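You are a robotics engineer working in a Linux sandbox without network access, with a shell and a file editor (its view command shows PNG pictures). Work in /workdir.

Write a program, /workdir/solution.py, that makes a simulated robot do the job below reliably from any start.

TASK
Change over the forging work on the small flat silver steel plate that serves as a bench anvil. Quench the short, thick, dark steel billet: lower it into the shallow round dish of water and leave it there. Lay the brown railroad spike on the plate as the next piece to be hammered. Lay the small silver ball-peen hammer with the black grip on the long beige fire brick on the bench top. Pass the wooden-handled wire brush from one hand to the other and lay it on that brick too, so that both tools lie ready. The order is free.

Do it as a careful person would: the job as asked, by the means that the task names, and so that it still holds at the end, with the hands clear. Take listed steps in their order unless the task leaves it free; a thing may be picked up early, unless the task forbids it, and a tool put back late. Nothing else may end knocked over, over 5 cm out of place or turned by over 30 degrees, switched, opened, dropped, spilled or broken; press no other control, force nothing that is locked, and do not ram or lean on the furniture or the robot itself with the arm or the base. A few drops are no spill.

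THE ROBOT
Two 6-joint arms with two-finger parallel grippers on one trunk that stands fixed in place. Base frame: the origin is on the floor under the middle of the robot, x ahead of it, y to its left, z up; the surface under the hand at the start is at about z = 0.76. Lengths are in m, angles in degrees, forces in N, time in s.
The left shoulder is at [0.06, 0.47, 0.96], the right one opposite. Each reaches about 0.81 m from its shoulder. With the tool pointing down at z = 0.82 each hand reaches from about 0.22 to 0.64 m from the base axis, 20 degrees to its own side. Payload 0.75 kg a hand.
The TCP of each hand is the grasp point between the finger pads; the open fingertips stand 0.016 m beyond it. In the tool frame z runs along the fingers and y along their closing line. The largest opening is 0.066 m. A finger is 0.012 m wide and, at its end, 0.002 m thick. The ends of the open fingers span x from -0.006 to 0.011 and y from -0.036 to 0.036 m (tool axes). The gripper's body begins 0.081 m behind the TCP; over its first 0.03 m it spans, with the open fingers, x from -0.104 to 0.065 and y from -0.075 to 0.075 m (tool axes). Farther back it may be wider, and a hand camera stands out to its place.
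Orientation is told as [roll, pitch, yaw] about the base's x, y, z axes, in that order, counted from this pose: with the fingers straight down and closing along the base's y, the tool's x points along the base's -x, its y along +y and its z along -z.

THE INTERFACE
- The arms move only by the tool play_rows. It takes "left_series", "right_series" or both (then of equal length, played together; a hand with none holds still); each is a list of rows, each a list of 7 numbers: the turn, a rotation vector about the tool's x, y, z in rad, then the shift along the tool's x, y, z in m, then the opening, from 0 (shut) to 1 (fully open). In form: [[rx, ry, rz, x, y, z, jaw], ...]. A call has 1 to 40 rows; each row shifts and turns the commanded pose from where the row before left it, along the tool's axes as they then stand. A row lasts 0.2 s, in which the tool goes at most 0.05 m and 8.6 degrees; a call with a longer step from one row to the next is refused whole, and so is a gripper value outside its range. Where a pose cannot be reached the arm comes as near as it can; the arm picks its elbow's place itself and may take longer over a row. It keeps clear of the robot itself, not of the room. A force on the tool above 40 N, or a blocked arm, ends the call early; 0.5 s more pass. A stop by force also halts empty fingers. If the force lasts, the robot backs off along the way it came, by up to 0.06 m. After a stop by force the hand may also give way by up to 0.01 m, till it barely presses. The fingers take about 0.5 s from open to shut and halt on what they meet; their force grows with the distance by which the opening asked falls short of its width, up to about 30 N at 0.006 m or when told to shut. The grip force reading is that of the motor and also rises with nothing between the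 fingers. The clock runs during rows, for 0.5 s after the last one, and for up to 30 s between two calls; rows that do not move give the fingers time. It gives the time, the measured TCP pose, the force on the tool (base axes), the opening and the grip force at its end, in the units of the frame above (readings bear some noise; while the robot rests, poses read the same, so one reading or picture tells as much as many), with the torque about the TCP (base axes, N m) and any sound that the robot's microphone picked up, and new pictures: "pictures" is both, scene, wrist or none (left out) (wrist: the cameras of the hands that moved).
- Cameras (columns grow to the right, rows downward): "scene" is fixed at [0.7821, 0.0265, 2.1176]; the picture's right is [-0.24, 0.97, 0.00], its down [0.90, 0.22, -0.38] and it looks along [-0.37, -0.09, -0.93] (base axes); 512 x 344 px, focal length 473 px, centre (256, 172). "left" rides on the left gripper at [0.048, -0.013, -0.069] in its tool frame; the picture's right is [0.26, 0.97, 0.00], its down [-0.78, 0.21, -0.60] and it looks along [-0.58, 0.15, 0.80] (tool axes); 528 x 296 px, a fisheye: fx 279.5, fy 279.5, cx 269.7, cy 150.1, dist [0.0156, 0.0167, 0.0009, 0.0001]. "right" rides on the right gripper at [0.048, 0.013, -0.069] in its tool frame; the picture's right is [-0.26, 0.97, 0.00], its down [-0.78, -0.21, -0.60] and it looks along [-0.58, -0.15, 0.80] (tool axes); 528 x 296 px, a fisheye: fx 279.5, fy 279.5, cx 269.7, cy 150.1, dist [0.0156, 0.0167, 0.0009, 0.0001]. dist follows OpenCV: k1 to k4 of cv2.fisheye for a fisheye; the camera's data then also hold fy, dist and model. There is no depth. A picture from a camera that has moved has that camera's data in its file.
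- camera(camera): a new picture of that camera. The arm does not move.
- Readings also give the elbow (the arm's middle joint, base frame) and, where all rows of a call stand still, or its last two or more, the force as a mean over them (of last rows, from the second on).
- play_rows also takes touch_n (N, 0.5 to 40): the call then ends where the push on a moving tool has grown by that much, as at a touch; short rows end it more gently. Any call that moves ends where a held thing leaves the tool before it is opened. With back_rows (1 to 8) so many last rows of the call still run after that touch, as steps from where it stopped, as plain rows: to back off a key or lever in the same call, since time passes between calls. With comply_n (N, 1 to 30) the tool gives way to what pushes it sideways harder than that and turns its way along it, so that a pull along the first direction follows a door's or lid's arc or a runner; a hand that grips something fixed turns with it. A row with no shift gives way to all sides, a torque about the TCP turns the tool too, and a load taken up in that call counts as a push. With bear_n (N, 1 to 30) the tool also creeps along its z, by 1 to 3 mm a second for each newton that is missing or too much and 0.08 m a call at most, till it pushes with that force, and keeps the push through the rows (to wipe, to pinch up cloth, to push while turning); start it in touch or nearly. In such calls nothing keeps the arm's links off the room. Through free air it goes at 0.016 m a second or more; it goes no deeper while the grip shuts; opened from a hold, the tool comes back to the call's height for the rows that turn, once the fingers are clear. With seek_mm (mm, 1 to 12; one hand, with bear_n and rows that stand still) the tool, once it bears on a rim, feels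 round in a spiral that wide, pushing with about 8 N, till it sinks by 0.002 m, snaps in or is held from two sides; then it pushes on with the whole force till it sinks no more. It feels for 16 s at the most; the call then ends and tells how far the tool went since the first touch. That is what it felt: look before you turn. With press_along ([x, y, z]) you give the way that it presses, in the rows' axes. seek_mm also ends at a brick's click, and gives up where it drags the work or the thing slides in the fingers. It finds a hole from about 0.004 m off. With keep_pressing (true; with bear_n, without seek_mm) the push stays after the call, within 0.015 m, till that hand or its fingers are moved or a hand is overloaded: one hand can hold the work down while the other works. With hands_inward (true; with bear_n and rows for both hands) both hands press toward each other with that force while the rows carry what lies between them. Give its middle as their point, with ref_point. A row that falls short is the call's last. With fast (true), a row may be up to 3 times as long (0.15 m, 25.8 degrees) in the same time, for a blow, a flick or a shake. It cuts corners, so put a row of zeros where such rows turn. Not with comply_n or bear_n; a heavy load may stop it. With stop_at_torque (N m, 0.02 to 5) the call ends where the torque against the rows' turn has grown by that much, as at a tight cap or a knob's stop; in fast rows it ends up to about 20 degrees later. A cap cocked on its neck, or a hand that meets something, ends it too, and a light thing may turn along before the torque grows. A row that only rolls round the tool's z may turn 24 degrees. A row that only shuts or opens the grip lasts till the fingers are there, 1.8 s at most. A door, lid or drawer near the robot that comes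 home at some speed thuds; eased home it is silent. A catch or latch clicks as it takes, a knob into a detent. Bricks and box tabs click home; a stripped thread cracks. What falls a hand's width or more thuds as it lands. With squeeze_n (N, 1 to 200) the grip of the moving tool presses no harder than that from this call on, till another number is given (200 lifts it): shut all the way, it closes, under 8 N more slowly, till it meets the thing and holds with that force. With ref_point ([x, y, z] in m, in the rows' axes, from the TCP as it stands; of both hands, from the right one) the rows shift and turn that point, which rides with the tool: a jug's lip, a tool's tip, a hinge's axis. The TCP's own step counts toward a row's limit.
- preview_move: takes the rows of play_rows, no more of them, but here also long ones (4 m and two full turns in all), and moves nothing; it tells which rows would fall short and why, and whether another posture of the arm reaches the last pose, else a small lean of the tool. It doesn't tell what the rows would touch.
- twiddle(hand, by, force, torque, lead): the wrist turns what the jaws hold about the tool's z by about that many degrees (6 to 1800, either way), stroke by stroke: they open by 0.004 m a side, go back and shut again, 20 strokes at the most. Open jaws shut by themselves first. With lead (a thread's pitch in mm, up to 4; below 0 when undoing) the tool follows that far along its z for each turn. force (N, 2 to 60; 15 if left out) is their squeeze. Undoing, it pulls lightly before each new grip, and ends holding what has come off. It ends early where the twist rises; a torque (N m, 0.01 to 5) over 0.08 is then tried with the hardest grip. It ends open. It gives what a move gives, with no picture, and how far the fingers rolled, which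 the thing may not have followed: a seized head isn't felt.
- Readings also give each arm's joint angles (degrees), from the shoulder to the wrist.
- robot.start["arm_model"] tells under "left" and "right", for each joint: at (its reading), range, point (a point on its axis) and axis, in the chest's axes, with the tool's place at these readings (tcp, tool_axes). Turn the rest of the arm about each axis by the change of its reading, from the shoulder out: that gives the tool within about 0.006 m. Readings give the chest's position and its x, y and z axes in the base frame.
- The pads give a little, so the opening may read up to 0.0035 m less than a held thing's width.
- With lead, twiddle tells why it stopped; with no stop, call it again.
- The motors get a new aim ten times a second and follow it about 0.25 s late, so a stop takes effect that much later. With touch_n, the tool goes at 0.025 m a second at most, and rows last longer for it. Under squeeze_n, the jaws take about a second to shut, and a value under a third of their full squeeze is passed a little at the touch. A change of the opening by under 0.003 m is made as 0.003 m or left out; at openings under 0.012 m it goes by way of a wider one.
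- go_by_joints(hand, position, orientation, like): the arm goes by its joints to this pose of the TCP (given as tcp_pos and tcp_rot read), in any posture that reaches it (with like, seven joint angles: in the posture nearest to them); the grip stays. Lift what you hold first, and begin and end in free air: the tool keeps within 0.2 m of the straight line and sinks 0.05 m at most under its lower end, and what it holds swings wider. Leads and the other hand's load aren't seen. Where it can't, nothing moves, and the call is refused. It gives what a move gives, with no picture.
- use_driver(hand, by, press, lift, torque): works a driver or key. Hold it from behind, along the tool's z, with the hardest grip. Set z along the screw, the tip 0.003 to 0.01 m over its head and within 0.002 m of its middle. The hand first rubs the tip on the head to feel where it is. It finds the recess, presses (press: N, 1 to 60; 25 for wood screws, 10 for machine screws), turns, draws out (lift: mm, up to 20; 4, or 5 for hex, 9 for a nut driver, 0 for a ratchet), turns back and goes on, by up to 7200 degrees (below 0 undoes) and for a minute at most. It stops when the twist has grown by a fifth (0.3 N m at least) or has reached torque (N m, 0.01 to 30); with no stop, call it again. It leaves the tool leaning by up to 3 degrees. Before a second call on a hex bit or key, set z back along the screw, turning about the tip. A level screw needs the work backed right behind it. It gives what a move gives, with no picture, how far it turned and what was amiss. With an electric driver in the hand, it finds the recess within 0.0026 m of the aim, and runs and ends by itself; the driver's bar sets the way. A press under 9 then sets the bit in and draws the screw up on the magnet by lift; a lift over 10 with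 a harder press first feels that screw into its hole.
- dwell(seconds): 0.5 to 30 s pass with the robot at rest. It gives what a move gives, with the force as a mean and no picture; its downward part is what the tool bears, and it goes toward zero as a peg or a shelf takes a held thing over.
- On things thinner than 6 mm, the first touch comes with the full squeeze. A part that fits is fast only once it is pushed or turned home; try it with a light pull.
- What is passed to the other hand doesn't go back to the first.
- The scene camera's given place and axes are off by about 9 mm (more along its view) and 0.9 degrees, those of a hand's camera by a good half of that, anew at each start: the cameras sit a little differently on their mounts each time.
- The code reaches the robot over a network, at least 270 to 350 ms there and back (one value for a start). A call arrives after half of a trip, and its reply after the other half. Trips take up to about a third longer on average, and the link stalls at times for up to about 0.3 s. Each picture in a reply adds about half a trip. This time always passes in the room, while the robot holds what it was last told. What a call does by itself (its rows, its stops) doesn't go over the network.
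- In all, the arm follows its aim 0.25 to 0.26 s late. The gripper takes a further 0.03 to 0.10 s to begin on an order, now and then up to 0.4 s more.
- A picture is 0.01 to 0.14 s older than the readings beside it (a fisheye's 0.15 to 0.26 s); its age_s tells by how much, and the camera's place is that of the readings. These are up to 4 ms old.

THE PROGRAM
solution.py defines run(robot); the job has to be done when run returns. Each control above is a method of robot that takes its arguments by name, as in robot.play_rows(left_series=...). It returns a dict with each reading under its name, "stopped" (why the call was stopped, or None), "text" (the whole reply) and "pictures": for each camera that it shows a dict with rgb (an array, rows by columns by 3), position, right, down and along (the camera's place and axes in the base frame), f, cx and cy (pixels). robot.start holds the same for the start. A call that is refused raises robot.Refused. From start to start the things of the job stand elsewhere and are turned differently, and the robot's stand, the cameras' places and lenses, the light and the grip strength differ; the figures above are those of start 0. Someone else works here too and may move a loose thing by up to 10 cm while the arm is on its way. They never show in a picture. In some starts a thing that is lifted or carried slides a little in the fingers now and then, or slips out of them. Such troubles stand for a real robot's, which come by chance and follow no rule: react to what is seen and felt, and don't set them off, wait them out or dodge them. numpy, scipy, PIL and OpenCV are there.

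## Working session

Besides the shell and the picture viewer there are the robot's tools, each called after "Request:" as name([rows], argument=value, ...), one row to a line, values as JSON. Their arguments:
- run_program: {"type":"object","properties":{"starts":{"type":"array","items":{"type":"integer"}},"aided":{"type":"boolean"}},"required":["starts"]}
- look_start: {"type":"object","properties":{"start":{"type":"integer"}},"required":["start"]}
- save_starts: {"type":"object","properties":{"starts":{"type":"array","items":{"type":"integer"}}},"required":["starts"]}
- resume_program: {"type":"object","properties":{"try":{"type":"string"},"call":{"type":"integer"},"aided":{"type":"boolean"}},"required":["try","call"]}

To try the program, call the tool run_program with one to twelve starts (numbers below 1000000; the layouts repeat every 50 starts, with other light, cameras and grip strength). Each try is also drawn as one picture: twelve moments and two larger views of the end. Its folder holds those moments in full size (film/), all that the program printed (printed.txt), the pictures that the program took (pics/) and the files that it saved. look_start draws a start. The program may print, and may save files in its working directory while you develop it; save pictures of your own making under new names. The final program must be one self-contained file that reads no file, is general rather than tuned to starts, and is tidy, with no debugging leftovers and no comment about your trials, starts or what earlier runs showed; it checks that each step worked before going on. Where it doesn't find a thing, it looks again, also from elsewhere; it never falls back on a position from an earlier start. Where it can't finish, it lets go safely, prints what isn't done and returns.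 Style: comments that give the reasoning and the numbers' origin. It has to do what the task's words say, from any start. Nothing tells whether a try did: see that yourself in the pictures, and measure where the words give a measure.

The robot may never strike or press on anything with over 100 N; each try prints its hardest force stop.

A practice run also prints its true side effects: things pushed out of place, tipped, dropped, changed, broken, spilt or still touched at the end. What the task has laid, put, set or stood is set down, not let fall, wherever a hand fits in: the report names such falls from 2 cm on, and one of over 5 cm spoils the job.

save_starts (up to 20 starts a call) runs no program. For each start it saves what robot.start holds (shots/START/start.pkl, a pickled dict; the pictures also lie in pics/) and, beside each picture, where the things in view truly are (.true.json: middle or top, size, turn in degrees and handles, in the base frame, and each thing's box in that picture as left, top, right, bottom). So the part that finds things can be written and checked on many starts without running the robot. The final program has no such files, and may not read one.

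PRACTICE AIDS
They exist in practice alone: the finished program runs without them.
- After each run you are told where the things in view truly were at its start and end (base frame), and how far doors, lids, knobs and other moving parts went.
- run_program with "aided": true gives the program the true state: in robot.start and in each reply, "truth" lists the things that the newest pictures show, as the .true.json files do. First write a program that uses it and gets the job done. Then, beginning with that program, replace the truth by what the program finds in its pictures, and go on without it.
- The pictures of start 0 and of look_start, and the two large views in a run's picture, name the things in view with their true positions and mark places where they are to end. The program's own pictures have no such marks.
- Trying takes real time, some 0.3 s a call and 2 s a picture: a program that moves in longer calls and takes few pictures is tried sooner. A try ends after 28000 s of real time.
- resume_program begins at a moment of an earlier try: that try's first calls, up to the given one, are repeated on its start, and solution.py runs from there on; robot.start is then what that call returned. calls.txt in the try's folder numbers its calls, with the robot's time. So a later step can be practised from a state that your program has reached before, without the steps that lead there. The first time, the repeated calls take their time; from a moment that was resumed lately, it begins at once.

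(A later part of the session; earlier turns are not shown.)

```bash
cd /workdir/dev && cat parts/p6_cell.py parts/p3_view.py
```

```text
# ------------------------------------------------------------------- looking

WORK_AREA = np.array([(0.2, -0.56), (0.74, 0.52)])  # the part of the bench that the arms reach
SHIFT = 0.12                                        # someone may move a thing by 0.1 m
# Doubt about a thing just found, lying level or leaning on another; and about the grip on a load.
LEVEL = np.diag([3 * MM, 3 * MM, 0.3 * MM, 2 * DEG, 0.1 * DEG, 0.1 * DEG])
LEANING = np.diag([5 * MM, 5 * MM, 4 * MM, 2 * DEG, 3 * DEG, 3 * DEG])
HELD = np.diag([3 * MM, 3 * MM, 3 * MM, 1.5 * DEG, 7 * DEG, DEG])
# Share of the visible outline that has to be found. In clear view a thing gets 0.35 to 0.8, and the
# likeliest mistake under 0.25; the plain shapes of plate and billet have better doubles.
CONVINCING = {"brick": 0.28, "dish": 0.28, "plate": 0.42, "billet": 0.36, "spike": 0.25, "hammer": 0.28, "brush": 0.28}


def is_level(pose):
    """Whether a thing lies flat on the bench or on one of the holders."""
    return abs(pose[4]) < 1.5 * DEG and min(abs(pose[2] - BENCH_Z - floor) for floor in FLOORS.values()) < 3 * MM


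def square(reach):
    return np.array([(-reach, -reach), (reach, reach)])


class Cell:
    """The robot's latest reply, its arms, and what its cameras tell about the things."""

    def __init__(self, robot):
        self.robot, self.reply, self.map = robot, robot.start, Map(robot.start)
        self.arms = [Arm(self, hand) for hand in HANDS]
        self.expected = set()  # things that should lie where the map last had them
        self.unused_cameras = set(HANDS)
        for hand in HANDS:
            self.map.fit_mount(self.reply, hand)

    def other(self, arm):
        return self.arms[arm is self.arms[0]]

    def picture(self, camera):
        self.reply = {**self.reply, **self.robot.camera(camera=camera)}
        # At the start the dark fingers may have been seen against the robot's dark stand.
        if camera in self.unused_cameras:
            self.unused_cameras.remove(camera)
            self.map.fit_mount(self.reply, camera)
        return self.map.view(self.reply, camera)

    def views(self, *cameras, show_load=False):
        """New pictures, with the robot and what it holds masked out."""
        views = [self.picture(camera) for camera in cameras]
        for view in views:
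            for arm in self.arms:
                if arm.load and not show_load:
                    view.hide_balls(arm.load.shape.body(arm.load_pose()))
            view.balance_colours()
        return views

    def things(self):
        """Shape and pose of each thing that is known, on the bench or in a hand."""
        held = {arm.load.name: (arm.load.shape, arm.load_pose()) for arm in self.arms if arm.load}
        return {**held, **{name: (shape, self.map[name]) for name, shape in self.map.shapes.items()}}

    def note(self, name, shape, pose, view=None):
        self.map.put(name, shape, pose, LEVEL if is_level(pose) else LEANING, view)
        self.expected.add(name)

    def forget(self, name):
        self.map.shapes.pop(name, None)

    def depth_in(self, holder, points):
        """How far the outermost of the points is inside the holder's outline."""
        if holder not in self.map.shapes:
            return -np.inf
        return -self.map.shapes[holder].outside(self.map[holder], np.atleast_2d(points)).max()

    def beneath(self, shape, pose):
        """What a thing at this pose would be resting on."""
        return next((holder for holder in FLOORS if self.depth_in(holder, shape.centre(pose)) > 0), "bench")

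    def resting(self, name, shape, pose):
        """A thing's pose once it has sunk onto what is under it.

        It balances on the two supports, one on each side of its centre of mass, that hold that centre highest.
        """
        along = np.arange(shape.points[:, 0].min(), shape.points[:, 0].max(), 3 * MM)
        axis = to_base(pose, np.outer(along, (1, 0, 0)))
        under = [below.surface(self.map[other], axis) for other, below in self.map.shapes.items() if other != name]
        heights = np.max([0 * along, *under], axis=0) - np.interp(along, *shape.belly)
        tail, head = along < shape.balance, along > shape.balance
        rises = (heights[head] - heights[tail, None]) / (along[head] - along[tail, None])
        middles = heights[tail, None] + rises * (shape.balance - along[tail, None])
        rise = np.clip(rises.flat[middles.argmax()], -0.7, 0.7)
        return pose_at(*pose[:2], BENCH_Z + middles.max() - rise * shape.balance, pose[3], np.arcsin(rise))

    def share_shown(self, views, shape, pose):
        points = to_base(pose, shape.points)
        return np.any([view.shows(points) for view in views], axis=0).mean()

    def convincing(self, name, views, found, shape, pose):
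        """A mistake hardly falls just where the thing is expected, so there a thing in shadow passes too."""
        expected = name in self.expected and np.linalg.norm(pose[:2] - self.map[name][:2]) < 15 * MM
        return found > CONVINCING[name] * (0.55 if expected else 1) * max(self.share_shown(views, shape, pose), 0.35)

    def only(self, name, views):
        """The views without the other things' edges, since an edge belongs to one thing only."""
        for other, shape in self.map.shapes.items():
            if other != name:
                views = [view.without(to_base(self.map[other], shape.points)) for view in views]
        return views

    def match(self, name, views, shape, floor, area):
        """Sweep an area at one height; a match that wouldn't rest there is sought again as it would lie."""
        found, pose = sweep(views, shape, pose_at(z=BENCH_Z + floor), *area)
        for _ in range(4):
            rest = self.resting(name, shape, pose) if name in GOALS else pose
            if abs(rest[2] - pose[2]) < 3 * MM and abs(rest[4] - pose[4]) < 2 * DEG:
                return found, rest
            found, pose = sweep(views, shape, rest, *square(0.04))
        return 0, pose

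    def search(self, name, views, area):
        """Look for a thing in an area, in all the ways that it may lie, on the bench or on another thing."""
        views, options = self.only(name, views), []
        for holder, shape in product(FLOORS if name in GOALS else ["bench"], SHAPES[name]):
            low, high = area
            if holder != "bench":
                if holder not in self.map.shapes:
                    continue
                near = self.map[holder][:2] + square(self.map.shapes[holder].radius + shape.balance)
                low, high = np.maximum(low, near[0]), np.minimum(high, near[1])
            if (high > low).all():
                found, pose = self.match(name, views, shape, FLOORS[holder], (low, high))
                if self.convincing(name, views, found, shape, pose):
                    options.append((found * (1 if shape is SHAPES[name][0] else 0.95), shape, pose))
        if options:
            self.note(name, *max(options, key=lambda option: option[0])[1:], views[0])
        return bool(options)

    def still_there(self, name, views):
        """Whether a thing shows at its known place, and nowhere round it clearly better."""
        shape, known, views = self.map.shapes[name], self.map[name], self.only(name, views)
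        found, pose = sweep(views, shape, known, *square(10 * MM), 5 * DEG)
        self.map.loosen(name, np.diag(0.7 * wrap(pose - known)))
        rival = sweep(views, shape, known, *square(SHIFT))[0]
        return found > 0.88 * rival and self.convincing(name, views, found, shape, pose)

    def follow(self, name, views):
        """Check a thing's place, or find its new one close by; tells whether that worked."""
        if name in self.map.shapes and self.still_there(name, views):
            return True
        self.forget(name)
        return self.search(name, views, self.map[name][:2] + square(SHIFT))

    def refine(self, views):
        """Sharpen the map and the calibration with all the known things that the pictures show."""
        sharpened = set()
        for view in views:
            names = [name for name, shape in self.map.shapes.items()
                     if self.share_shown([view], shape, self.map[name]) > 0.2]
            if names:
                fit = self.map.fit(view, names)
                names = [name for name in names if fit.support[name] > 0.33]
                self.map.keep(fit, names)
                sharpened.update(names)
        return sharpened

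    def take_stock(self, views):
        """Check the places of all things that the pictures show, and look for those that are missing."""
        for name, shape in list(self.map.shapes.items()):
            if self.share_shown(views, shape, self.map[name]) > 0.4:
                if not is_level(self.map[name]) or not self.still_there(name, views):
                    self.forget(name)
        # A thing that has fallen comes last, as it lies on top of the others.
        for name in sorted(SHAPES, key=lambda name: name not in self.expected):
            if name not in self.things():
                self.search(name, views, WORK_AREA)
        self.refine(views)

    def check_load(self, arm, views):
        """See how a load sits in the hand: between the pads it may have slid or pivoted."""
        load, pose = arm.load, arm.load_pose()
        slid = [compose(arm.pose(), relative(load.grip + slide, pose_at())) for slide in HELD]
        self.map.put(load.name, load.shape, pose, wrap(slid - pose))
        if load.name in self.refine(views):
            arm.load = load._replace(grip=relative(self.map[load.name], arm.pose()))
        self.forget(load.name)


# ------------------------------------------------------------------ pictures

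def sample(image, pixels):
    """Bilinear values of an image at an array of pixel positions; 0 outside it."""
    flat = pixels.reshape(-1, 2).astype(np.float32)
    padded = np.vstack([flat, np.zeros((-len(flat) % 512, 2), np.float32)]).reshape(-1, 512, 2)
    values = cv2.remap(image, padded, None, cv2.INTER_LINEAR)
    return values.reshape(-1, *image.shape[2:])[:len(flat)].reshape(*pixels.shape[:-1], *image.shape[2:])


def slopes(image, blur):
    """Gradient (d/dcolumn, d/drow), scaled so that a sharp step of height h reads about h."""
    smooth = cv2.GaussianBlur(image, (0, 0), blur)
    scale = 2.5 * np.hypot(blur, 0.8) / 8
    return np.dstack([cv2.Sobel(smooth, -1, 1, 0, scale=scale), cv2.Sobel(smooth, -1, 0, 1, scale=scale)])


def edge_votes(slope, normals, sign):
    """From -1 to 1: how well the gradients agree with an edge that has these outward normals.

    Steps well over 0.12 (12 % in brightness) all count alike, so that a hard shadow edge
    doesn't outweigh the fainter true edge beside it, while stains count for little.
    """
    across = slope[..., 0] * normals[..., 0] + slope[..., 1] * normals[..., 1]
    along = slope[..., 0] * normals[..., 1] - slope[..., 1] * normals[..., 0]
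    power = across ** 2 + along ** 2 + 0.12 ** 2
    return np.where(sign, -across * np.abs(across), across ** 2 - along ** 2) / power


class View:
    """One picture, its lens, and which of its pixels show the bench rather than the robot."""

    def __init__(self, picture):
        self.picture = picture
        self.position = np.array(picture["position"], float)
        self.axes = Rotation.from_matrix(np.array([picture[k] for k in ("right", "down", "along")]).T).as_matrix()
        # Logarithms make the steps at edges independent of exposure and colour cast.
        red, green, blue = np.moveaxis(np.log(picture["rgb"].astype(np.float32) + 12), -1, 0)
        light = (red + green + blue) / 3
        self.channels = {LIGHT: light, WARM: red - blue + 0.3 * light}
        self.colours = np.dstack([light, red - blue, green - (red + blue) / 2])
        self.clear = np.zeros(light.shape, np.float32)
        self.clear[3:-3, 3:-3] = 1

    def project(self, points, position, axes):
        """Pixels of base-frame points; position and axes may be stacks of camera poses."""
        lens = self.picture
        x, y, z = np.moveaxis((points - position[..., None, :]) @ axes, -1, 0)
        if "dist" in lens:
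            radius = np.hypot(x, y) + 1e-9
            angle = np.arctan2(radius, z)
            scale = angle * np.polyval([*lens["dist"][::-1], 1], angle ** 2) / radius
        else:
            scale = 1 / np.maximum(z, 1e-3)
        return np.stack([lens["cx"] + lens["f"] * x * scale, lens["cy"] + lens.get("fy", lens["f"]) * y * scale], -1)

    def project_edges(self, points, tangents, position, axes):
        """Pixels of edge points, and the unit normals there (outward, for faces seen from above)."""
        pixels = self.project(points, position, axes)
        ahead = self.project(points + tangents * MM, position, axes) - pixels
        ahead /= np.linalg.norm(ahead, axis=-1, keepdims=True) + 1e-9
        return pixels, np.stack([-ahead[..., 1], ahead[..., 0]], -1)

    def hide_polygon(self, pixels):
        polygon = [np.clip(pixels, -4000, 4000).astype(np.int32)]
        cv2.fillPoly(self.clear, polygon, 0)
        cv2.polylines(self.clear, polygon, True, 0, 8)

    def hide_balls(self, balls):
        centres = self.project(balls[:, :3], self.position, self.axes)
        sines = np.minimum(balls[:, 3] / np.linalg.norm(balls[:, :3] - self.position, axis=1), 1)
        for (column, row), radius in zip(centres, self.picture["f"] * np.arcsin(sines)):
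            cv2.circle(self.clear, (round(column), round(row)), int(radius) + 1, 0, -1)

    def without(self, points):
        """A copy in which the edges through these points don't count."""
        view = copy(self)
        view.clear = self.clear.copy()
        view.hide_balls(np.c_[points, np.full(len(points), 3 * MM)])
        return view

    def shows(self, points):
        return sample(self.clear, self.project(points, self.position, self.axes)) > 0.99

    def balance_colours(self):
        """Count colours from that of the bench, which fills most of the working area."""
        grid = np.stack(np.meshgrid(np.arange(0.25, 0.66, 0.01), np.arange(-0.45, 0.45, 0.01), BENCH_Z), -1)
        grid = grid.reshape(-1, 3)
        pixels = self.project(grid[self.shows(grid)], self.position, self.axes)
        self.colours -= np.median(sample(self.colours, pixels) if len(pixels) > 50 else self.colours[::9, 9], axis=0)

    def likeness(self, pixels, colour):
        """From 0 to 1: how much pixels look like a colour. Lightness counts little, for the shadows."""
        misfit = (((sample(self.colours, pixels) - colour) / np.float32([0.4, 0.12, 0.06])) ** 2).sum(-1)
        return 1 / (1 + misfit ** 2)


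def sweep(views, shape, frame, low, high, swing=np.pi):
    """The best place of a shape on the xy plane of a frame: between two corners, turned by `swing` at most.

    The pictures are redrawn as a map of the plane of each outline, where the outline has its true
    size wherever it lies; all places and turns are then tried. An edge counts as far as the colour
    4 mm inside it is right. Gives the share of the outline that was found, and the pose.
    """
    cell, bins = 2 * MM, 32
    pad = int(shape.radius / cell) + 2
    rows, cols = (round((b - a) / cell) + 1 for a, b in zip(low, high))
    x, y = np.meshgrid(*(a + cell * np.arange(-pad, n + pad) for a, n in zip(low, (rows, cols))), indexing="ij")
    directions = np.arange(bins) * 2 * np.pi / bins
    normals = np.stack([np.cos(directions), np.sin(directions)], -1).astype(np.float32)
    maps = []
    for o in shape.outlines:
        plane = to_base(frame, np.dstack([x, y, np.full_like(x, o.points[0, 2])]))
        total, seen_by = np.zeros((bins, *x.shape), np.float32), 0
        for view in views:
            pixels = view.project(plane, view.position, view.axes)
            slope = slopes(sample(cv2.GaussianBlur(view.channels[o.channel], (0, 0), 0.6), pixels), 0.8)
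            like = cv2.blur(view.likeness(pixels, o.colour), (2, 2))
            clear = cv2.erode(sample(view.clear, pixels), np.ones((3, 3)))
            for layer, normal in zip(total, normals):
                votes = edge_votes(slope, normal[::-1], o.sign)
                layer += np.minimum(votes, votes * np.roll(like, np.round(2 * normal).astype(int), (0, 1))) * clear
            seen_by = seen_by + clear
        maps.append(total / np.maximum(seen_by, 1))
    best, pose, swing = -np.inf, None, min(swing, shape.period / 2)
    for yaw in np.arange(-swing, swing + 1e-6, 2.5 * DEG):
        total, rot = np.zeros((rows, cols), np.float32), turn(UP * yaw)[:2]
        for o, votes in zip(shape.outlines, maps):
            cells = np.round(o.points @ rot.T / cell).astype(int) + pad
            facing = np.round((np.arctan2(o.normals[:, 1], o.normals[:, 0]) + yaw) * bins / 2 / np.pi)
            for (i, j), k in zip(cells, facing.astype(int) % bins):
                total += votes[k, i:i + rows, j:j + cols]
        i, j = np.unravel_index(total.argmax(), total.shape)
        if total[i, j] > best:
            best, pose = total[i, j], pose_at(low[0] + i * cell, low[1] + j * cell, 0, yaw)
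    return best / len(shape.points), compose(frame, pose)
```

```bash
cd /workdir/dev && cat parts/p4_align.py; cat dbg.py; cat build.py; cat t_stop.py
```

```text
class EdgeFit:
    """Fits a model's edges to a picture.

    `edges(ys)` gives the pixels and outward normals of the model's edge points for a stack of
    parameter vectors; the parameters have mean 0 and the covariance `prior` before the fit.
    """

    def __init__(self, view, edges, channel, sign, prior):
        self.view, self.edges, self.channel, self.sign, self.prior = view, edges, channel, sign, prior
        self.y = np.zeros(len(prior))
        self.information = np.zeros_like(prior)

    def slopes(self, blur):
        return {channel: slopes(image, blur) for channel, image in self.view.channels.items()}

    def read(self, fields, pixels):
        return np.where((self.channel == LIGHT)[:, None], sample(fields[LIGHT], pixels), sample(fields[WARM], pixels))

    def search(self):
        """Random search over the prior, from a blurred picture to a sharp one."""
        random = np.random.default_rng(0)
        root = np.linalg.cholesky(self.prior)

        def draw(count):
            return random.normal(size=(count, len(root))) @ root.T

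        reach = np.median(np.linalg.norm(self.edges(draw(40))[0] - self.edges(self.y[None])[0], axis=-1))
        ys = draw(int(np.clip(100 * reach, 300, 3000))) * 1.2
        for blur in (4, 3, 2.2, 1.6, 1.2, 1):
            if blur > max(reach / 2, 1.2):
                continue
            fields, score = self.slopes(blur), []
            for part in np.array_split(ys, len(ys) // 300 + 1):
                pixels, normals = self.edges(part)
                votes = edge_votes(self.read(fields, pixels), normals, self.sign)
                score.append(((votes - 0.1) * sample(self.view.clear, pixels)).sum(1))
            # Among equally good fits the one nearer the prior's middle wins.
            score = np.concatenate(score) - 0.3 * (np.linalg.solve(root, ys.T) ** 2).sum(0)
            best = ys[np.argsort(-score)[:20]]
            ys = np.vstack([best, np.repeat(best, 20, axis=0) + draw(400) * min(0.5, 1.3 * blur / reach)])
        self.y = best[0]

    def refine(self, use=True):
        """Gauss-Newton on the distances to the nearest edges; notes which points found one."""
        fields, steps = self.slopes(0.8), np.sqrt(np.diag(self.prior)) * 0.01
        prior_information = np.linalg.inv(self.prior)
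        for window in (3.5, 3, 2.5, 2, 2):
            pixels, normals = self.edges(np.vstack([self.y, self.y + np.diag(steps)]))
            jacobian = ((pixels[1:] - pixels[0]) * normals[0]).sum(-1).T / steps
            offsets = np.arange(-window, window + 0.1, 0.25)
            line = pixels[0] + offsets[:, None, None] * normals[0]
            slope = self.read(fields, line)
            rise = -(slope * normals[0]).sum(-1)
            strength = np.where(self.sign, rise, np.abs(rise))
            peak = np.zeros(strength.shape, bool)
            peak[1:-1] = (strength[1:-1] > strength[:-2]) & (strength[1:-1] >= strength[2:])
            votes = np.maximum(edge_votes(slope, normals[0], self.sign), 0) * peak
            nearest = (votes / (1 + (offsets[:, None] / window) ** 2)).argmax(0)
            miss = offsets[nearest]
            self.visible = sample(self.view.clear, line).min(0) > 0.99
            self.votes = votes[nearest, np.arange(len(miss))] * self.visible / (1 + (miss / 1.5) ** 4)
            # Neighbouring points err alike, so each counts as if it were good to 1.2 px only.
            weight = self.votes * use / 1.2 ** 2
            self.information = jacobian.T @ (jacobian * weight[:, None])
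            self.y = self.y + np.linalg.solve(self.information + prior_information,
                                              jacobian.T @ (weight * miss) - prior_information @ self.y)


# Corners of the open finger on the tool's +y side as the hand camera sees it (tool axes, mm):
# far end of the outer edge, the two corners of the tip, far end of the inner edge.
FINGER = np.array([(18.3, 54.5, -30), (8.8, 34.5, 16), (-1, 33, 16), (-18.4, 38, -30)]) * MM
MOUNT_SPREAD = np.array([0.4 * DEG] * 3 + [4 * MM, 4 * MM, 5 * MM])  # "a good half" of 9 mm and 0.9 degrees


def finger_edges():
    shares = (np.linspace(0.15, 0.97, 24), np.linspace(0.2, 0.8, 8), np.linspace(0.03, 1.2, 24))
    points = np.vstack([a + np.outer(t, b - a) for a, b, t in zip(FINGER, FINGER[1:], shares)])
    tangents = np.vstack([[(b - a) / np.linalg.norm(b - a)] * len(t) for a, b, t in zip(FINGER, FINGER[1:], shares)])
    return np.vstack([points, points * [1, -1, 1]]), np.vstack([tangents, tangents * [-1, 1, -1]])


class Map:
    """Where the things are, and how far the arms and cameras are from what they report.

    The arms' readings are off by several degrees, which offsets at the six joints explain well.
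    One Kalman filter holds those offsets, the cameras' mounts and the things' poses,
    so every picture of known things also sharpens the hand-eye calibration.
    """

    def __init__(self, start):
        self.chains = {hand: Chain(start, hand) for hand in HANDS}
        self.slots, spreads = {}, []
        blocks = {"scene": [0.8 * DEG] * 3 + [10 * MM, 10 * MM, 16 * MM]}
        for hand in HANDS:
            blocks[hand, "joints"] = np.array([1.5, 1.2, 1.2, 3, 3, 3.5]) * DEG
            blocks[hand, "shift"] = [8 * MM] * 3
            blocks[hand, "mount"] = MOUNT_SPREAD
        blocks.update({name: [1.0] * 6 for name in SHAPES})
        for key, spread in blocks.items():
            self.slots[key] = slice(len(spreads), len(spreads) + len(spread))
            spreads += list(spread)
        self.x, self.cov = np.zeros(len(spreads)), np.diag(np.square(spreads))
        self.shapes = {}   # how each thing lies, for those whose place is known
        self.mounts = {}   # nominal pose of each hand camera in its tool frame
        for hand in HANDS:
            view, (tcp, tool) = View(start["pictures"][hand]), read_pose(start, hand)
            self.mounts[hand] = (view.position - tcp) @ tool, tool.T @ view.axes
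            # The joint offsets turn the tool by degrees but move its TCP by millimetres only.
            q = self.chains[hand].read(start)
            slope = self.jacobian(lambda x: self.tool_pose(hand, q, x)[0])
            self.absorb(slope, np.eye(3) * (3 * MM) ** 2, np.zeros(3), np.zeros((3, 3)))

    def __getitem__(self, key):
        return self.x[self.slots[key]].copy()

    def jacobian(self, function):
        middle = function(self.x)
        return np.array([(function(self.x + step) - middle) / 1e-5 for step in np.eye(len(self.x)) * 1e-5]).T

    def absorb(self, slope, noise, y, after):
        """Take in that y = slope (x - self.x) + noise came out as y, with the covariance `after`."""
        before = slope @ self.cov @ slope.T + noise
        gain = np.linalg.solve(before, slope @ self.cov).T
        self.x = self.x + gain @ y
        self.cov = self.cov - gain @ (before - after) @ gain.T
        self.cov = (self.cov + self.cov.T) / 2

    def tool_pose(self, hand, q, x=None):
        """True TCP and tool axes at the joint readings q."""
        x = self.x if x is None else x
        tcp, tool, _, _ = self.chains[hand].forward(q + x[self.slots[hand, "joints"]])
        return tcp + x[self.slots[hand, "shift"]], tool

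    def mount(self, hand, error):
        position, axes = self.mounts[hand]
        return position + error[..., 3:], turn(error[..., :3]) @ axes

    def camera_pose(self, view, x):
        if view.name == "scene":
            error = x[self.slots["scene"]]
            return view.told[0] + error[3:], turn(error[:3]) @ view.told[1]
        tcp, tool = self.tool_pose(view.name, self.chains[view.name].read(view.reply), x)
        position, axes = self.mount(view.name, x[self.slots[view.name, "mount"]])
        return tcp + tool @ position, tool @ axes

    def fit_mount(self, reply, hand):
        """Find the camera's place on its hand from the dark, fully open fingers in its picture."""
        view, (points, tangents) = View(reply["pictures"][hand]), finger_edges()
        view.channels[LIGHT] *= -1
        slot = self.slots[hand, "mount"]
        fit = EdgeFit(view, lambda ys: view.project_edges(points, tangents, *self.mount(hand, self.x[slot] + ys)),
                      np.full(len(points), LIGHT), np.ones(len(points)), self.cov[slot, slot].copy())
        fit.search()
        fit.refine()
        support = fit.votes.sum() / max(fit.visible.sum(), 1)
        if support > 0.5:
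            after = np.linalg.inv(fit.information / 2 + np.linalg.inv(fit.prior))
            self.absorb(np.eye(len(self.x))[slot], 0, fit.y, after)
        return support

    def hand_pose(self, reply, hand):
        tcp, tool = self.tool_pose(hand, self.chains[hand].read(reply))
        return pose_of(tcp, tool * TOOL)

    def arm_balls(self, reply, hand):
        return np.vstack([hand_balls(self.hand_pose(reply, hand), reply[hand + "_grip_width"]),
                          self.chains[hand].link_balls(self.chains[hand].read(reply))])

    def view(self, reply, name):
        """A picture of a reply, with its camera's calibrated pose and the robot masked out."""
        view = View(reply["pictures"][name])
        view.name, view.reply, view.told = name, reply, (view.position, view.axes)
        view.position, view.axes = self.camera_pose(view, self.x)
        for hand in HANDS:
            if hand == name:
                self.hide_fingers(view, reply[hand + "_grip_width"])
            else:
                view.hide_balls(self.arm_balls(reply, hand))
        return view

    def hide_fingers(self, view, width):
        outer, tip, heel, inner = FINGER - [0, (FULL_OPEN - width) / 2, 0]
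        # Once the jaws leave their stop, the fingers' bosses rise over the outer edge, up to the tips' level.
        outer = tip + 1.5 * (outer - tip) if width > 0.06 else tip + [0, 0.3, 0]
        corners = np.array([outer, tip, heel, heel + 1.8 * (inner - heel), (-0.03, 0.2, -0.09), (0.03, 0.2, -0.06)])
        rim = np.vstack([np.linspace(a, b, 12) for a, b in zip(corners, np.roll(corners, -1, axis=0))])
        for side in (1, -1):
            view.hide_polygon(view.project(rim * [1, side, 1], *self.mount(view.name, self[view.name, "mount"])))

    def put(self, name, shape, pose, spread, view=None):
        """Start a thing's estimate afresh; found in `view`, it shares that camera's error too."""
        slot = self.slots[name]
        self.x[slot], self.shapes[name] = pose, shape
        link = np.eye(len(self.x))
        link[slot] = 0
        if view is not None:
            middle = to_base(pose, UP * shape.top)
            ray = (middle - view.position) @ view.axes

            def foot(x):
                position, axes = self.camera_pose(view, x)
                down = axes @ ray
                hit = position + down * (middle[2] - position[2]) / down[2]
                return pose_at(*hit[:2], yaw=turn_between(view.axes, axes)[2])

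            link[slot] = self.jacobian(foot)
        self.cov = link @ self.cov @ link.T
        self.loosen(name, spread)

    def loosen(self, name, spread):
        """Add doubt about a thing's pose; each row of `spread` is one way in which it may be off."""
        self.cov[self.slots[name], self.slots[name]] += spread.T @ spread

    def fit(self, view, names):
        """Fit the named things and the camera to a picture together; nothing is kept yet."""
        shapes, poses = [self.shapes[name] for name in names], np.array([self[name] for name in names])
        owner, channel, sign, *colour = np.vstack([[(i, o.channel, o.sign, *o.colour)] * len(o.points)
                                                   for i, shape in enumerate(shapes) for o in shape.outlines]).T

        def edges(ys, inset=0):
            points, tangents = [], []
            for shape, pose in zip(shapes, np.swapaxes(poses + ys[:, 6:].reshape(len(ys), -1, 6), 0, 1)):
                axes = np.swapaxes(axes_of(pose), 1, 2)
                points.append((shape.points - inset * shape.normals) @ axes + pose[:, None, :3])
                tangents.append(np.cross(UP, shape.normals) @ axes)
            return view.project_edges(np.hstack(points), np.hstack(tangents),
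                                      view.position + ys[:, 3:6], turn(ys[:, :3]) @ view.axes)

        def seen(x):
            position, axes = self.camera_pose(view, x)
            return np.concatenate([turn_between(view.axes, axes), position, *(x[self.slots[n]] for n in names)])

        # What the filter's model leaves out: sag and play in the arm, and the outlines' own errors.
        slack = [0.01 * DEG] * 3 + [0.1 * MM] * 3 if view.name == "scene" else [0.25 * DEG] * 3 + [1.2 * MM] * 3
        slack += [0.8 * MM, 0.8 * MM, 0.5 * MM, 0.4 * DEG, 0.2 * DEG, 0.2 * DEG] * len(names)
        slope, noise = self.jacobian(seen), np.diag(np.square(slack))
        fit = EdgeFit(view, edges, channel, sign, slope @ self.cov @ slope.T + noise)
        fit.search()
        fit.refine()
        votes = fit.votes * view.likeness(edges(fit.y[None], 4 * MM)[0][0], np.transpose(colour))
        fit.slope, fit.noise, fit.owner = slope, noise, np.array(names)[owner.astype(int)]
        fit.support = {n: votes[fit.owner == n].sum() / max(fit.visible[fit.owner == n].sum(), 10) for n in names}
        return fit

    def keep(self, fit, names):
        """Update the filter from a fit, with the edges of the named things only."""
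        fit.refine(np.isin(fit.owner, names))
        self.absorb(fit.slope, fit.noise, fit.y, np.linalg.inv(fit.information + np.linalg.inv(fit.prior)))
        fit.view.position, fit.view.axes = self.camera_pose(fit.view, self.x)


import pickle as _pk, time as _time, traceback as _tb
np.set_printoptions(suppress=True, linewidth=220, precision=1)
_N={'brick':'large fire brick','dish':'flux dish','plate':'steel plate','billet':'steel billet','brush':'wire brush','spike':'railroad spike','hammer':'ball-peen hammer'}
_S={}
def _p(P): return None if P is None else '['+' '.join(f'{v:.0f}' for v in np.r_[P[:3]*1000,np.degrees(P[3:])])+']'
def _f(a):
    if isinstance(a,Arm): return a.hand
    if isinstance(a,np.ndarray) and a.shape==(6,): return _p(a)
    if isinstance(a,(float,np.floating)): return f'{a:.3g}'
    if isinstance(a,Load): return f'Load({a.name},{_p(a.grip)})'
    if isinstance(a,View): return a.name
    if isinstance(a,Shape): return 'shape%d'%[k for v in SHAPES.values() for k,s in enumerate(v) if s is a][0]
    if isinstance(a,(list,tuple)): return '('+','.join(map(_f,a))+')' if len(a)<8 else f'<{len(a)}>'
    return str(a)[:40].replace('\n','')
def _say(*a): _S['trace'].append(f"{len(_S['log'])-1:3d} t{_S['log'][-1][1].get('t',0):.0f} "+' '.join(map(str,a)))
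def _trace(cls,name,before=False):
    fn=getattr(cls,name)
    def w(self,*a,**k):
        if before: _say('>',name,*map(_f,a))
        r=fn(self,*a,**k)
        if not before: _say(' ',name,*map(_f,a),'->',_f(r))
        return r
    setattr(cls,name,w)
for _n in ('survey','transfer','grasp','deliver','hand_over','look_for','set_down'): _trace(Job,_n,True)
for _c,_n in ((Planner,'best_pick'),(Planner,'best_pass'),(Arm,'land'),(Planner,'stand_off')): _trace(_c,_n)
_st=Cell.still_there; _sw=sweep
def sweep(*a): r=_sw(*a); _S['sw0']=_S.get('sw'); _S['sw']=r; return r
def _still(self,name,views):
    k=self.map[name]; r=_st(self,name,views); f,p=_S['sw0']; g,q=_S['sw']; sh=self.share_shown(views,self.map.shapes[name],p)
    _S['still'].append((name,[v.name for v in views],f,g,sh,r))
    if not r or f/max(sh,.01)<CONVINCING[name]*.7: _say('  still',name,_f(views),r,f'found {f:.2f} rival {g:.2f} share {sh:.2f}',_p(k),_p(q))
    return r
Cell.still_there=_still
_se=Cell.search
def _search(self,name,views,area):
    r=_se(self,name,views,area); _say('  search',name,_f(views),r,*((_f(self.map.shapes[name]),_p(self.map[name])) if r else ()),'last %.2f'%_S['sw'][0]); return r
Cell.search=_search
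_cl=Cell.check_load
def _check(self,arm,views):
    g=arm.load.grip; _cl(self,arm,views); _say('  check_load',_p(g),_p(arm.load.grip))
Cell.check_load=_check
class _Proxy:
    def __init__(s,robot): s.r=robot; s.start=robot.start; s.Refused=robot.Refused
    def __getattr__(s,n):
        fn=getattr(s.r,n)
        def w(**k):
            r=fn(**k); j=_S.get('job'); q={**r,'args':k}
            if j and r.get('pictures'): q['state']=(j.map.x.copy(),{n:_f(v) for n,v in j.map.shapes.items()},{a.hand:a.load and (a.load.name,a.load.grip) for a in j.cell.arms})
            if j: q['goal']={a.hand:a.goal.copy() for a in j.cell.arms}
            _S['log'].append((n,q))
            if r.get('stopped') and 'as was asked' not in r['stopped']: _say('STOP',r['stopped'])
            for key in r:
                if 'sound' in key or 'heard' in key: _say('SOUND',r[key])
            if j and r.get('truth'):
                for a in j.cell.arms:
                    for t in r['truth']:
                        if a.load and t['name']==_N[a.load.name]:
                            P=a.load_pose(); _say('    held',a.hand,a.load.name,_p(P),'true',t['centre'],t['yaw'],t['tilt'],t['foot_top_z'],'w',a.width())
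            return r
        return w
_print=print
def print(*a): _say('PRINT',*a); _print(*a)
def run(robot):
    _S.update(log=[('start',robot.start)],trace=[],still=[]); t0=_time.time()
    try:
        _S['job']=j=Job(_Proxy(robot)); j.run()
    except Exception: _say(_tb.format_exc()); raise
    finally:
        import resource; _say('cpu',round(_time.process_time()),'wall',round(_time.time()-t0),'MB',resource.getrusage(resource.RUSAGE_SELF).ru_maxrss//1024)
        _pk.dump(_S['log'],open('log.pkl','wb')); _pk.dump(_S['still'],open('still.pkl','wb')); open('trace.txt','w').write('\n'.join(_S['trace'])+'\n')
import glob,sys
def text(): return ''.join(open(f).read() for f in sorted(glob.glob('/workdir/dev/parts/p*.py')))
if __name__=='__main__':
    open('/workdir/dev/sol.py','w').write(text())
    open('/workdir/solution.py','w').write(text()+''.join(open(f).read() for f in sys.argv[1:]))
from common import *
def jac(ch,q):
    at,ax,P,D=ch.forward(q); return np.c_[np.cross(D,at-P),D].T
L=load('../runs/'+sys.argv[1]); h=sys.argv[4] if len(sys.argv)>4 else 'left'; ch=Chain(L[0][1],h)
for i in range(int(sys.argv[2]),int(sys.argv[3])):
    r=L[i][1]
    if L[i][0]!='play_rows' or h+'_series' not in r['args']: continue
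    q=ch.read(r); t=jac(ch,q).T@np.r_[r[h+'_wrist_force'],r[h+'_ft_torque']]
    rows=np.array(r['args'][h+'_series']); tcp,tool=read_pose([x for m,x in L[:i] if h+'_tcp_rot' in x][-1],h); sh=rows[:,3:6]@tool.T; b=ch.bearing(tcp); rad=np.array([np.cos(b),np.sin(b),0])
    k=int(r['stopped'].split('row ')[1].split()[0]) if r['stopped'] else 0
    print(i,f'stop{k}' if k else '     ',np.degrees(q[1:4]),'tcp',np.round(np.array(r[h+'_tcp_pos'])*1000).astype(int),'F',r[h+'_wrist_force'],'tau',np.round(t[1:3],1).tolist(),'rows(rad,z)',[(int(v@rad*1000),int(v[2]*1000)) for v in sh[:5]],len(rows))
```

```bash
cd /workdir/dev && grep -n "STOP\|PRINT\|grasp\|deliver\|set_down" ../runs/013_start52/trace.txt | head -60 | cut -c1-200; python3 t_stop.py 013_start52 84 110
```

```text
11: 15 t0 > grasp right hammer [54 0 19 0 10 0]
12: 17 t46 > deliver right
18: 22 t0 > set_down right [530 -285 824 -21 -0 -0] brick
28: 45 t0 > grasp left brush [5 0 37 0 35 0]
48: 64 t143 > deliver right
54: 69 t0 > set_down right [557 -351 824 159 0 -0] brick
65: 86 t0 > grasp left billet [0 0 22 0 28 0]
66: 89 t192 > deliver left
68: 91 t196 STOP stopped in row 3 (left hand): the force on the tool passed its limit at 40 N (the readings are from after the stop); the commanded pose is now the measured one
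70: 92 t197 STOP stopped in row 3 (left hand): the force on the tool passed its limit at 40 N (the readings are from after the stop); the commanded pose is now the measured one
72: 93 t199 STOP stopped in row 5 (left hand): the force on the tool passed its limit at 40 N (the readings are from after the stop); the commanded pose is now the measured one
74: 94 t201 STOP stopped in row 5 (left hand): the force on the tool passed its limit at 40 N (the readings are from after the stop); the commanded pose is now the measured one
76: 95 t203 STOP stopped in row 5 (left hand): the force on the tool passed its limit at 40 N (the readings are from after the stop); the commanded pose is now the measured one
78: 95 t203 PRINT Trouble: the left hand is held up.
79: 96 t205 STOP stopped in row 3 (left hand): the force on the tool passed its limit at 40 N (the readings are from after the stop); the commanded pose is now the measured one
81: 97 t207 STOP stopped in row 3 (left hand): the force on the tool passed its limit at 40 N (the readings are from after the stop); the commanded pose is now the measured one
83: 98 t209 STOP stopped in row 5 (left hand): the force on the tool passed its limit at 40 N (the readings are from after the stop); the commanded pose is now the measured one
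85: 99 t210 STOP stopped in row 5 (left hand): the force on the tool passed its limit at 40 N (the readings are from after the stop); the commanded pose is now the measured one
87:100 t213 STOP stopped in row 5 (left hand): the force on the tool passed its limit at 40 N (the readings are from after the stop); the commanded pose is now the measured one
89:100 t213 PRINT Trouble: the left hand is held up.
95:105 t221 > set_down left [520 50 760 300 0 0] bench
106:122 t0 > grasp left billet [0 0 22 0 28 0]
107:126 t259 > deliver left
110:129 t264 STOP stopped in row 2 (left hand): the force on the tool passed its limit at 40 N (the readings are from after the stop); the commanded pose is now the measured one
112:130 t266 STOP stopped in row 5 (left hand): the force on the tool passed its limit at 40 N (the readings are from after the stop); the commanded pose is now the measured one
114:131 t268 STOP stopped in row 4 (left hand): the force on the tool passed its limit at 40 N (the readings are from after the stop); the commanded pose is now the measured one
116:132 t270 STOP stopped in row 5 (left hand): the force on the tool passed its limit at 40 N (the readings are from after the stop); the commanded pose is now the measured one
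118:133 t272 STOP stopped in row 4 (left hand): the force on the tool passed its limit at 40 N (the readings are from after the stop); the commanded pose is now the measured one
120:133 t272 PRINT Trouble: the left hand is held up.
121:134 t274 STOP stopped in row 3 (left hand): the force on the tool passed its limit at 40 N (the readings are from after the stop); the commanded pose is now the measured one
123:135 t275 STOP stopped in row 3 (left hand): the force on the tool passed its limit at 40 N (the readings are from after the stop); the commanded pose is now the measured one
125:136 t277 STOP stopped in row 5 (left hand): the force on the tool passed its limit at 40 N (the readings are from after the stop); the commanded pose is now the measured one
127:137 t278 STOP stopped in row 5 (left hand): the force on the tool passed its limit at 40 N (the readings are from after the stop); the commanded pose is now the measured one
130:138 t281 > set_down left [520 50 760 300 0 0] bench
142:154 t0 > grasp left billet [0 0 22 0 28 0]
143:159 t320 > deliver left
146:162 t325 STOP stopped in row 3 (left hand): the force on the tool passed its limit at 40 N (the readings are from after the stop); the commanded pose is now the measured one
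148:163 t327 STOP stopped in row 4 (left hand): the force on the tool passed its limit at 40 N (the readings are from after the stop); the commanded pose is now the measured one
150:164 t328 STOP stopped in row 4 (left hand): the force on the tool passed its limit at 40 N (the readings are from after the stop); the commanded pose is now the measured one
152:165 t330 STOP stopped in row 5 (left hand): the force on the tool passed its limit at 40 N (the readings are from after the stop); the commanded pose is now the measured one
154:166 t332 STOP stopped in row 4 (left hand): the force on the tool passed its limit at 40 N (the readings are from after the stop); the commanded pose is now the measured one
156:166 t332 PRINT Trouble: the left hand is held up.
157:167 t334 STOP stopped in row 3 (left hand): the force on the tool passed its limit at 40 N (the readings are from after the stop); the commanded pose is now the measured one
159:168 t336 STOP stopped in row 3 (left hand): the force on the tool passed its limit at 40 N (the readings are from after the stop); the commanded pose is now the measured one
161:169 t337 STOP stopped in row 4 (left hand): the force on the tool passed its limit at 40 N (the readings are from after the stop); the commanded pose is now the measured one
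163:170 t339 STOP stopped in row 4 (left hand): the force on the tool passed its limit at 40 N (the readings are from after the stop); the commanded pose is now the measured one
166:171 t341 > set_down left [520 50 760 300 0 0] bench
179:188 t0 > grasp left billet [0 0 22 0 28 0]
180:193 t381 > deliver left
182:195 t385 STOP stopped in row 3 (left hand): the force on the tool passed its limit at 40 N (the readings are from after the stop); the commanded pose is now the measured one
185:197 t388 STOP stopped in row 2 (left hand): the force on the tool passed its limit at 40 N (the readings are from after the stop); the commanded pose is now the measured one
187:198 t390 STOP stopped in row 4 (left hand): the force on the tool passed its limit at 40 N (the readings are from after the stop); the commanded pose is now the measured one
189:199 t392 STOP stopped in row 4 (left hand): the force on the tool passed its limit at 40 N (the readings are from after the stop); the commanded pose is now the measured one
191:200 t394 STOP stopped in row 4 (left hand): the force on the tool passed its limit at 40 N (the readings are from after the stop); the commanded pose is now the measured one
193:201 t395 STOP stopped in row 4 (left hand): the force on the tool passed its limit at 40 N (the readings are from after the stop); the commanded pose is now the measured one
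195:201 t395 PRINT Trouble: the left hand is held up.
196:202 t398 STOP stopped in row 3 (left hand): the force on the tool passed its limit at 40 N (the readings are from after the stop); the commanded pose is now the measured one
198:203 t399 STOP stopped in row 3 (left hand): the force on the tool passed its limit at 40 N (the readings are from after the stop); the commanded pose is now the measured one
200:204 t401 STOP stopped in row 4 (left hand): the force on the tool passed its limit at 40 N (the readings are from after the stop); the commanded pose is now the measured one
202:205 t402 STOP stopped in row 4 (left hand): the force on the tool passed its limit at 40 N (the readings are from after the stop); the commanded pose is now the measured one
84       [49.8 64.3 27.3] tcp [422 -28 812] F [5.7, -6.3, 0.4] tau [-1.8, -3.0] rows(rad,z) [(0, 2), (0, 0), (0, 0)] 3
85       [49.8 64.3 27.2] tcp [422 -26 811] F [2.5, -2.9, -1.4] tau [-0.0, -1.0] rows(rad,z) [(1, 4), (0, 0), (0, 0)] 3
87       [50.9 64.6 27.9] tcp [425 -28 800] F [1.9, -0.8, 4.8] tau [-3.0, -2.0] rows(rad,z) [(0, -4), (0, -4), (0, -4), (0, -4), (0, -4)] 7
88       [51.7 64.7 28.3] tcp [425 -28 792] F [3.1, -3.0, 5.1] tau [-3.5, -2.7] rows(rad,z) [(0, -7), (0, 0), (0, 0)] 3
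89       [51.7 64.7 28.4] tcp [425 -28 792] F [3.6, -2.9, 6.1] tau [-4.1, -3.1] rows(rad,z) [(0, 0), (0, 0), (0, 0)] 3
90       [50.4 63.8 26.1] tcp [414 -20 804] F [1.7, -3.1, -14.4] tau [7.8, 3.4] rows(rad,z) [(0, 11), (0, 11), (0, 11), (0, 11), (0, 11)] 7
91 stop3 [50.  62.  24.8] tcp [420 -23 816] F [-14.1, 16.0, -2.5] tau [4.2, 6.7] rows(rad,z) [(14, 42), (0, 0), (0, 0)] 3
92 stop3 [50.  62.9 24.8] tcp [419 -21 812] F [-13.9, 15.4, -1.5] tau [3.6, 6.3] rows(rad,z) [(10, 46), (2, 10), (3, 10), (0, 0), (0, 0)] 5
93 stop5 [49.8 62.7 24.6] tcp [418 -20 814] F [0.2, -0.7, -2.2] tau [0.9, 0.2] rows(rad,z) [(4, 32), (5, 32), (4, 2), (4, 2), (0, 0)] 6
94 stop5 [49.5 62.  24. ] tcp [419 -20 820] F [-6.3, 6.5, -1.9] tau [2.1, 2.9] rows(rad,z) [(4, 32), (5, 32), (5, 1), (5, 1), (0, 0)] 6
95 stop5 [49.4 61.6 23.4] tcp [420 -19 822] F [-5.0, 5.6, -2.6] tau [2.6, 3.0] rows(rad,z) [(4, 32), (5, 32), (4, -1), (4, -1), (0, 0)] 6
96 stop3 [49.2 64.2 23.1] tcp [436  -4 811] F [-9.2, 8.9, -1.4] tau [2.5, 4.1] rows(rad,z) [(11, 34), (3, -1), (4, -1), (5, -1), (6, -1)] 8
97 stop3 [49.  66.  22.6] tcp [452   8 805] F [-7.2, 6.9, -1.7] tau [2.4, 3.5] rows(rad,z) [(12, 36), (4, 0), (5, 0), (6, 0), (6, 0)] 7
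98 stop5 [48.7 66.5 21.7] tcp [453  18 804] F [-10.1, 9.2, -2.0] tau [3.2, 4.7] rows(rad,z) [(4, 32), (5, 32), (4, -4), (4, -4), (5, -4)] 8
99 stop5 [48.5 66.  20.6] tcp [470  27 808] F [-3.9, 3.8, -1.9] tau [2.1, 2.5] rows(rad,z) [(4, 32), (5, 32), (5, -4), (6, -4), (6, -4)] 8
100 stop5 [48.2 66.  19.6] tcp [481  34 811] F [-3.7, 2.9, -2.7] tau [2.3, 2.3] rows(rad,z) [(4, 32), (5, 32), (6, -7), (6, -7), (6, -7)] 7
101       [46.5 66.6 20. ] tcp [482  32 826] F [11.6, -10.4, -12.1] tau [4.9, -0.8] rows(rad,z) [(8, 39), (0, 0), (0, 0)] 3
102       [46.4 66.6 19.8] tcp [482  32 827] F [0.8, -1.9, -8.1] tau [4.4, 2.0] rows(rad,z) [(-2, -10), (0, 0), (0, 0)] 3
103       [46.4 65.7 19.2] tcp [483  32 831] F [-13.7, 11.9, -3.0] tau [3.9, 6.1] rows(rad,z) [(-1, -11), (0, 0), (0, 0)] 3
104       [47.2 65.8 19.3] tcp [483  32 822] F [0.8, -0.4, 2.7] tau [-1.4, -0.8] rows(rad,z) [(-2, -14), (0, 0), (0, 0)] 3
105       [47.3 67.9 17.7] tcp [524  53 818] F [4.6, -3.1, -0.2] tau [-0.3, -1.2] rows(rad,z) [(8, 0), (8, 0), (0, 0), (0, 0)] 4
106       [47.9 68.2 18.2] tcp [525  53 811] F [1.6, -1.7, 1.3] tau [-0.8, -0.8] rows(rad,z) [(0, -11), (0, 0), (0, 0)] 3
107       [48.7 68.3 17.9] tcp [525  55 803] F [1.7, -0.6, 1.5] tau [-0.8, -0.6] rows(rad,z) [(-1, -8), (0, 0), (0, 0)] 3
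108       [50.9 68.3 18.8] tcp [527  53 784] F [-15.9, 14.9, 9.2] tau [-1.7, 3.9] rows(rad,z) [(0, -5), (0, -5), (0, -5), (0, -5), (0, -5)] 7
109       [51.2 67.9 18.9] tcp [529  52 784] F [-15.2, 13.4, 13.7] tau [-4.5, 2.1] rows(rad,z) [(0, -4), (0, -4), (0, 0), (0, 0)] 4
```

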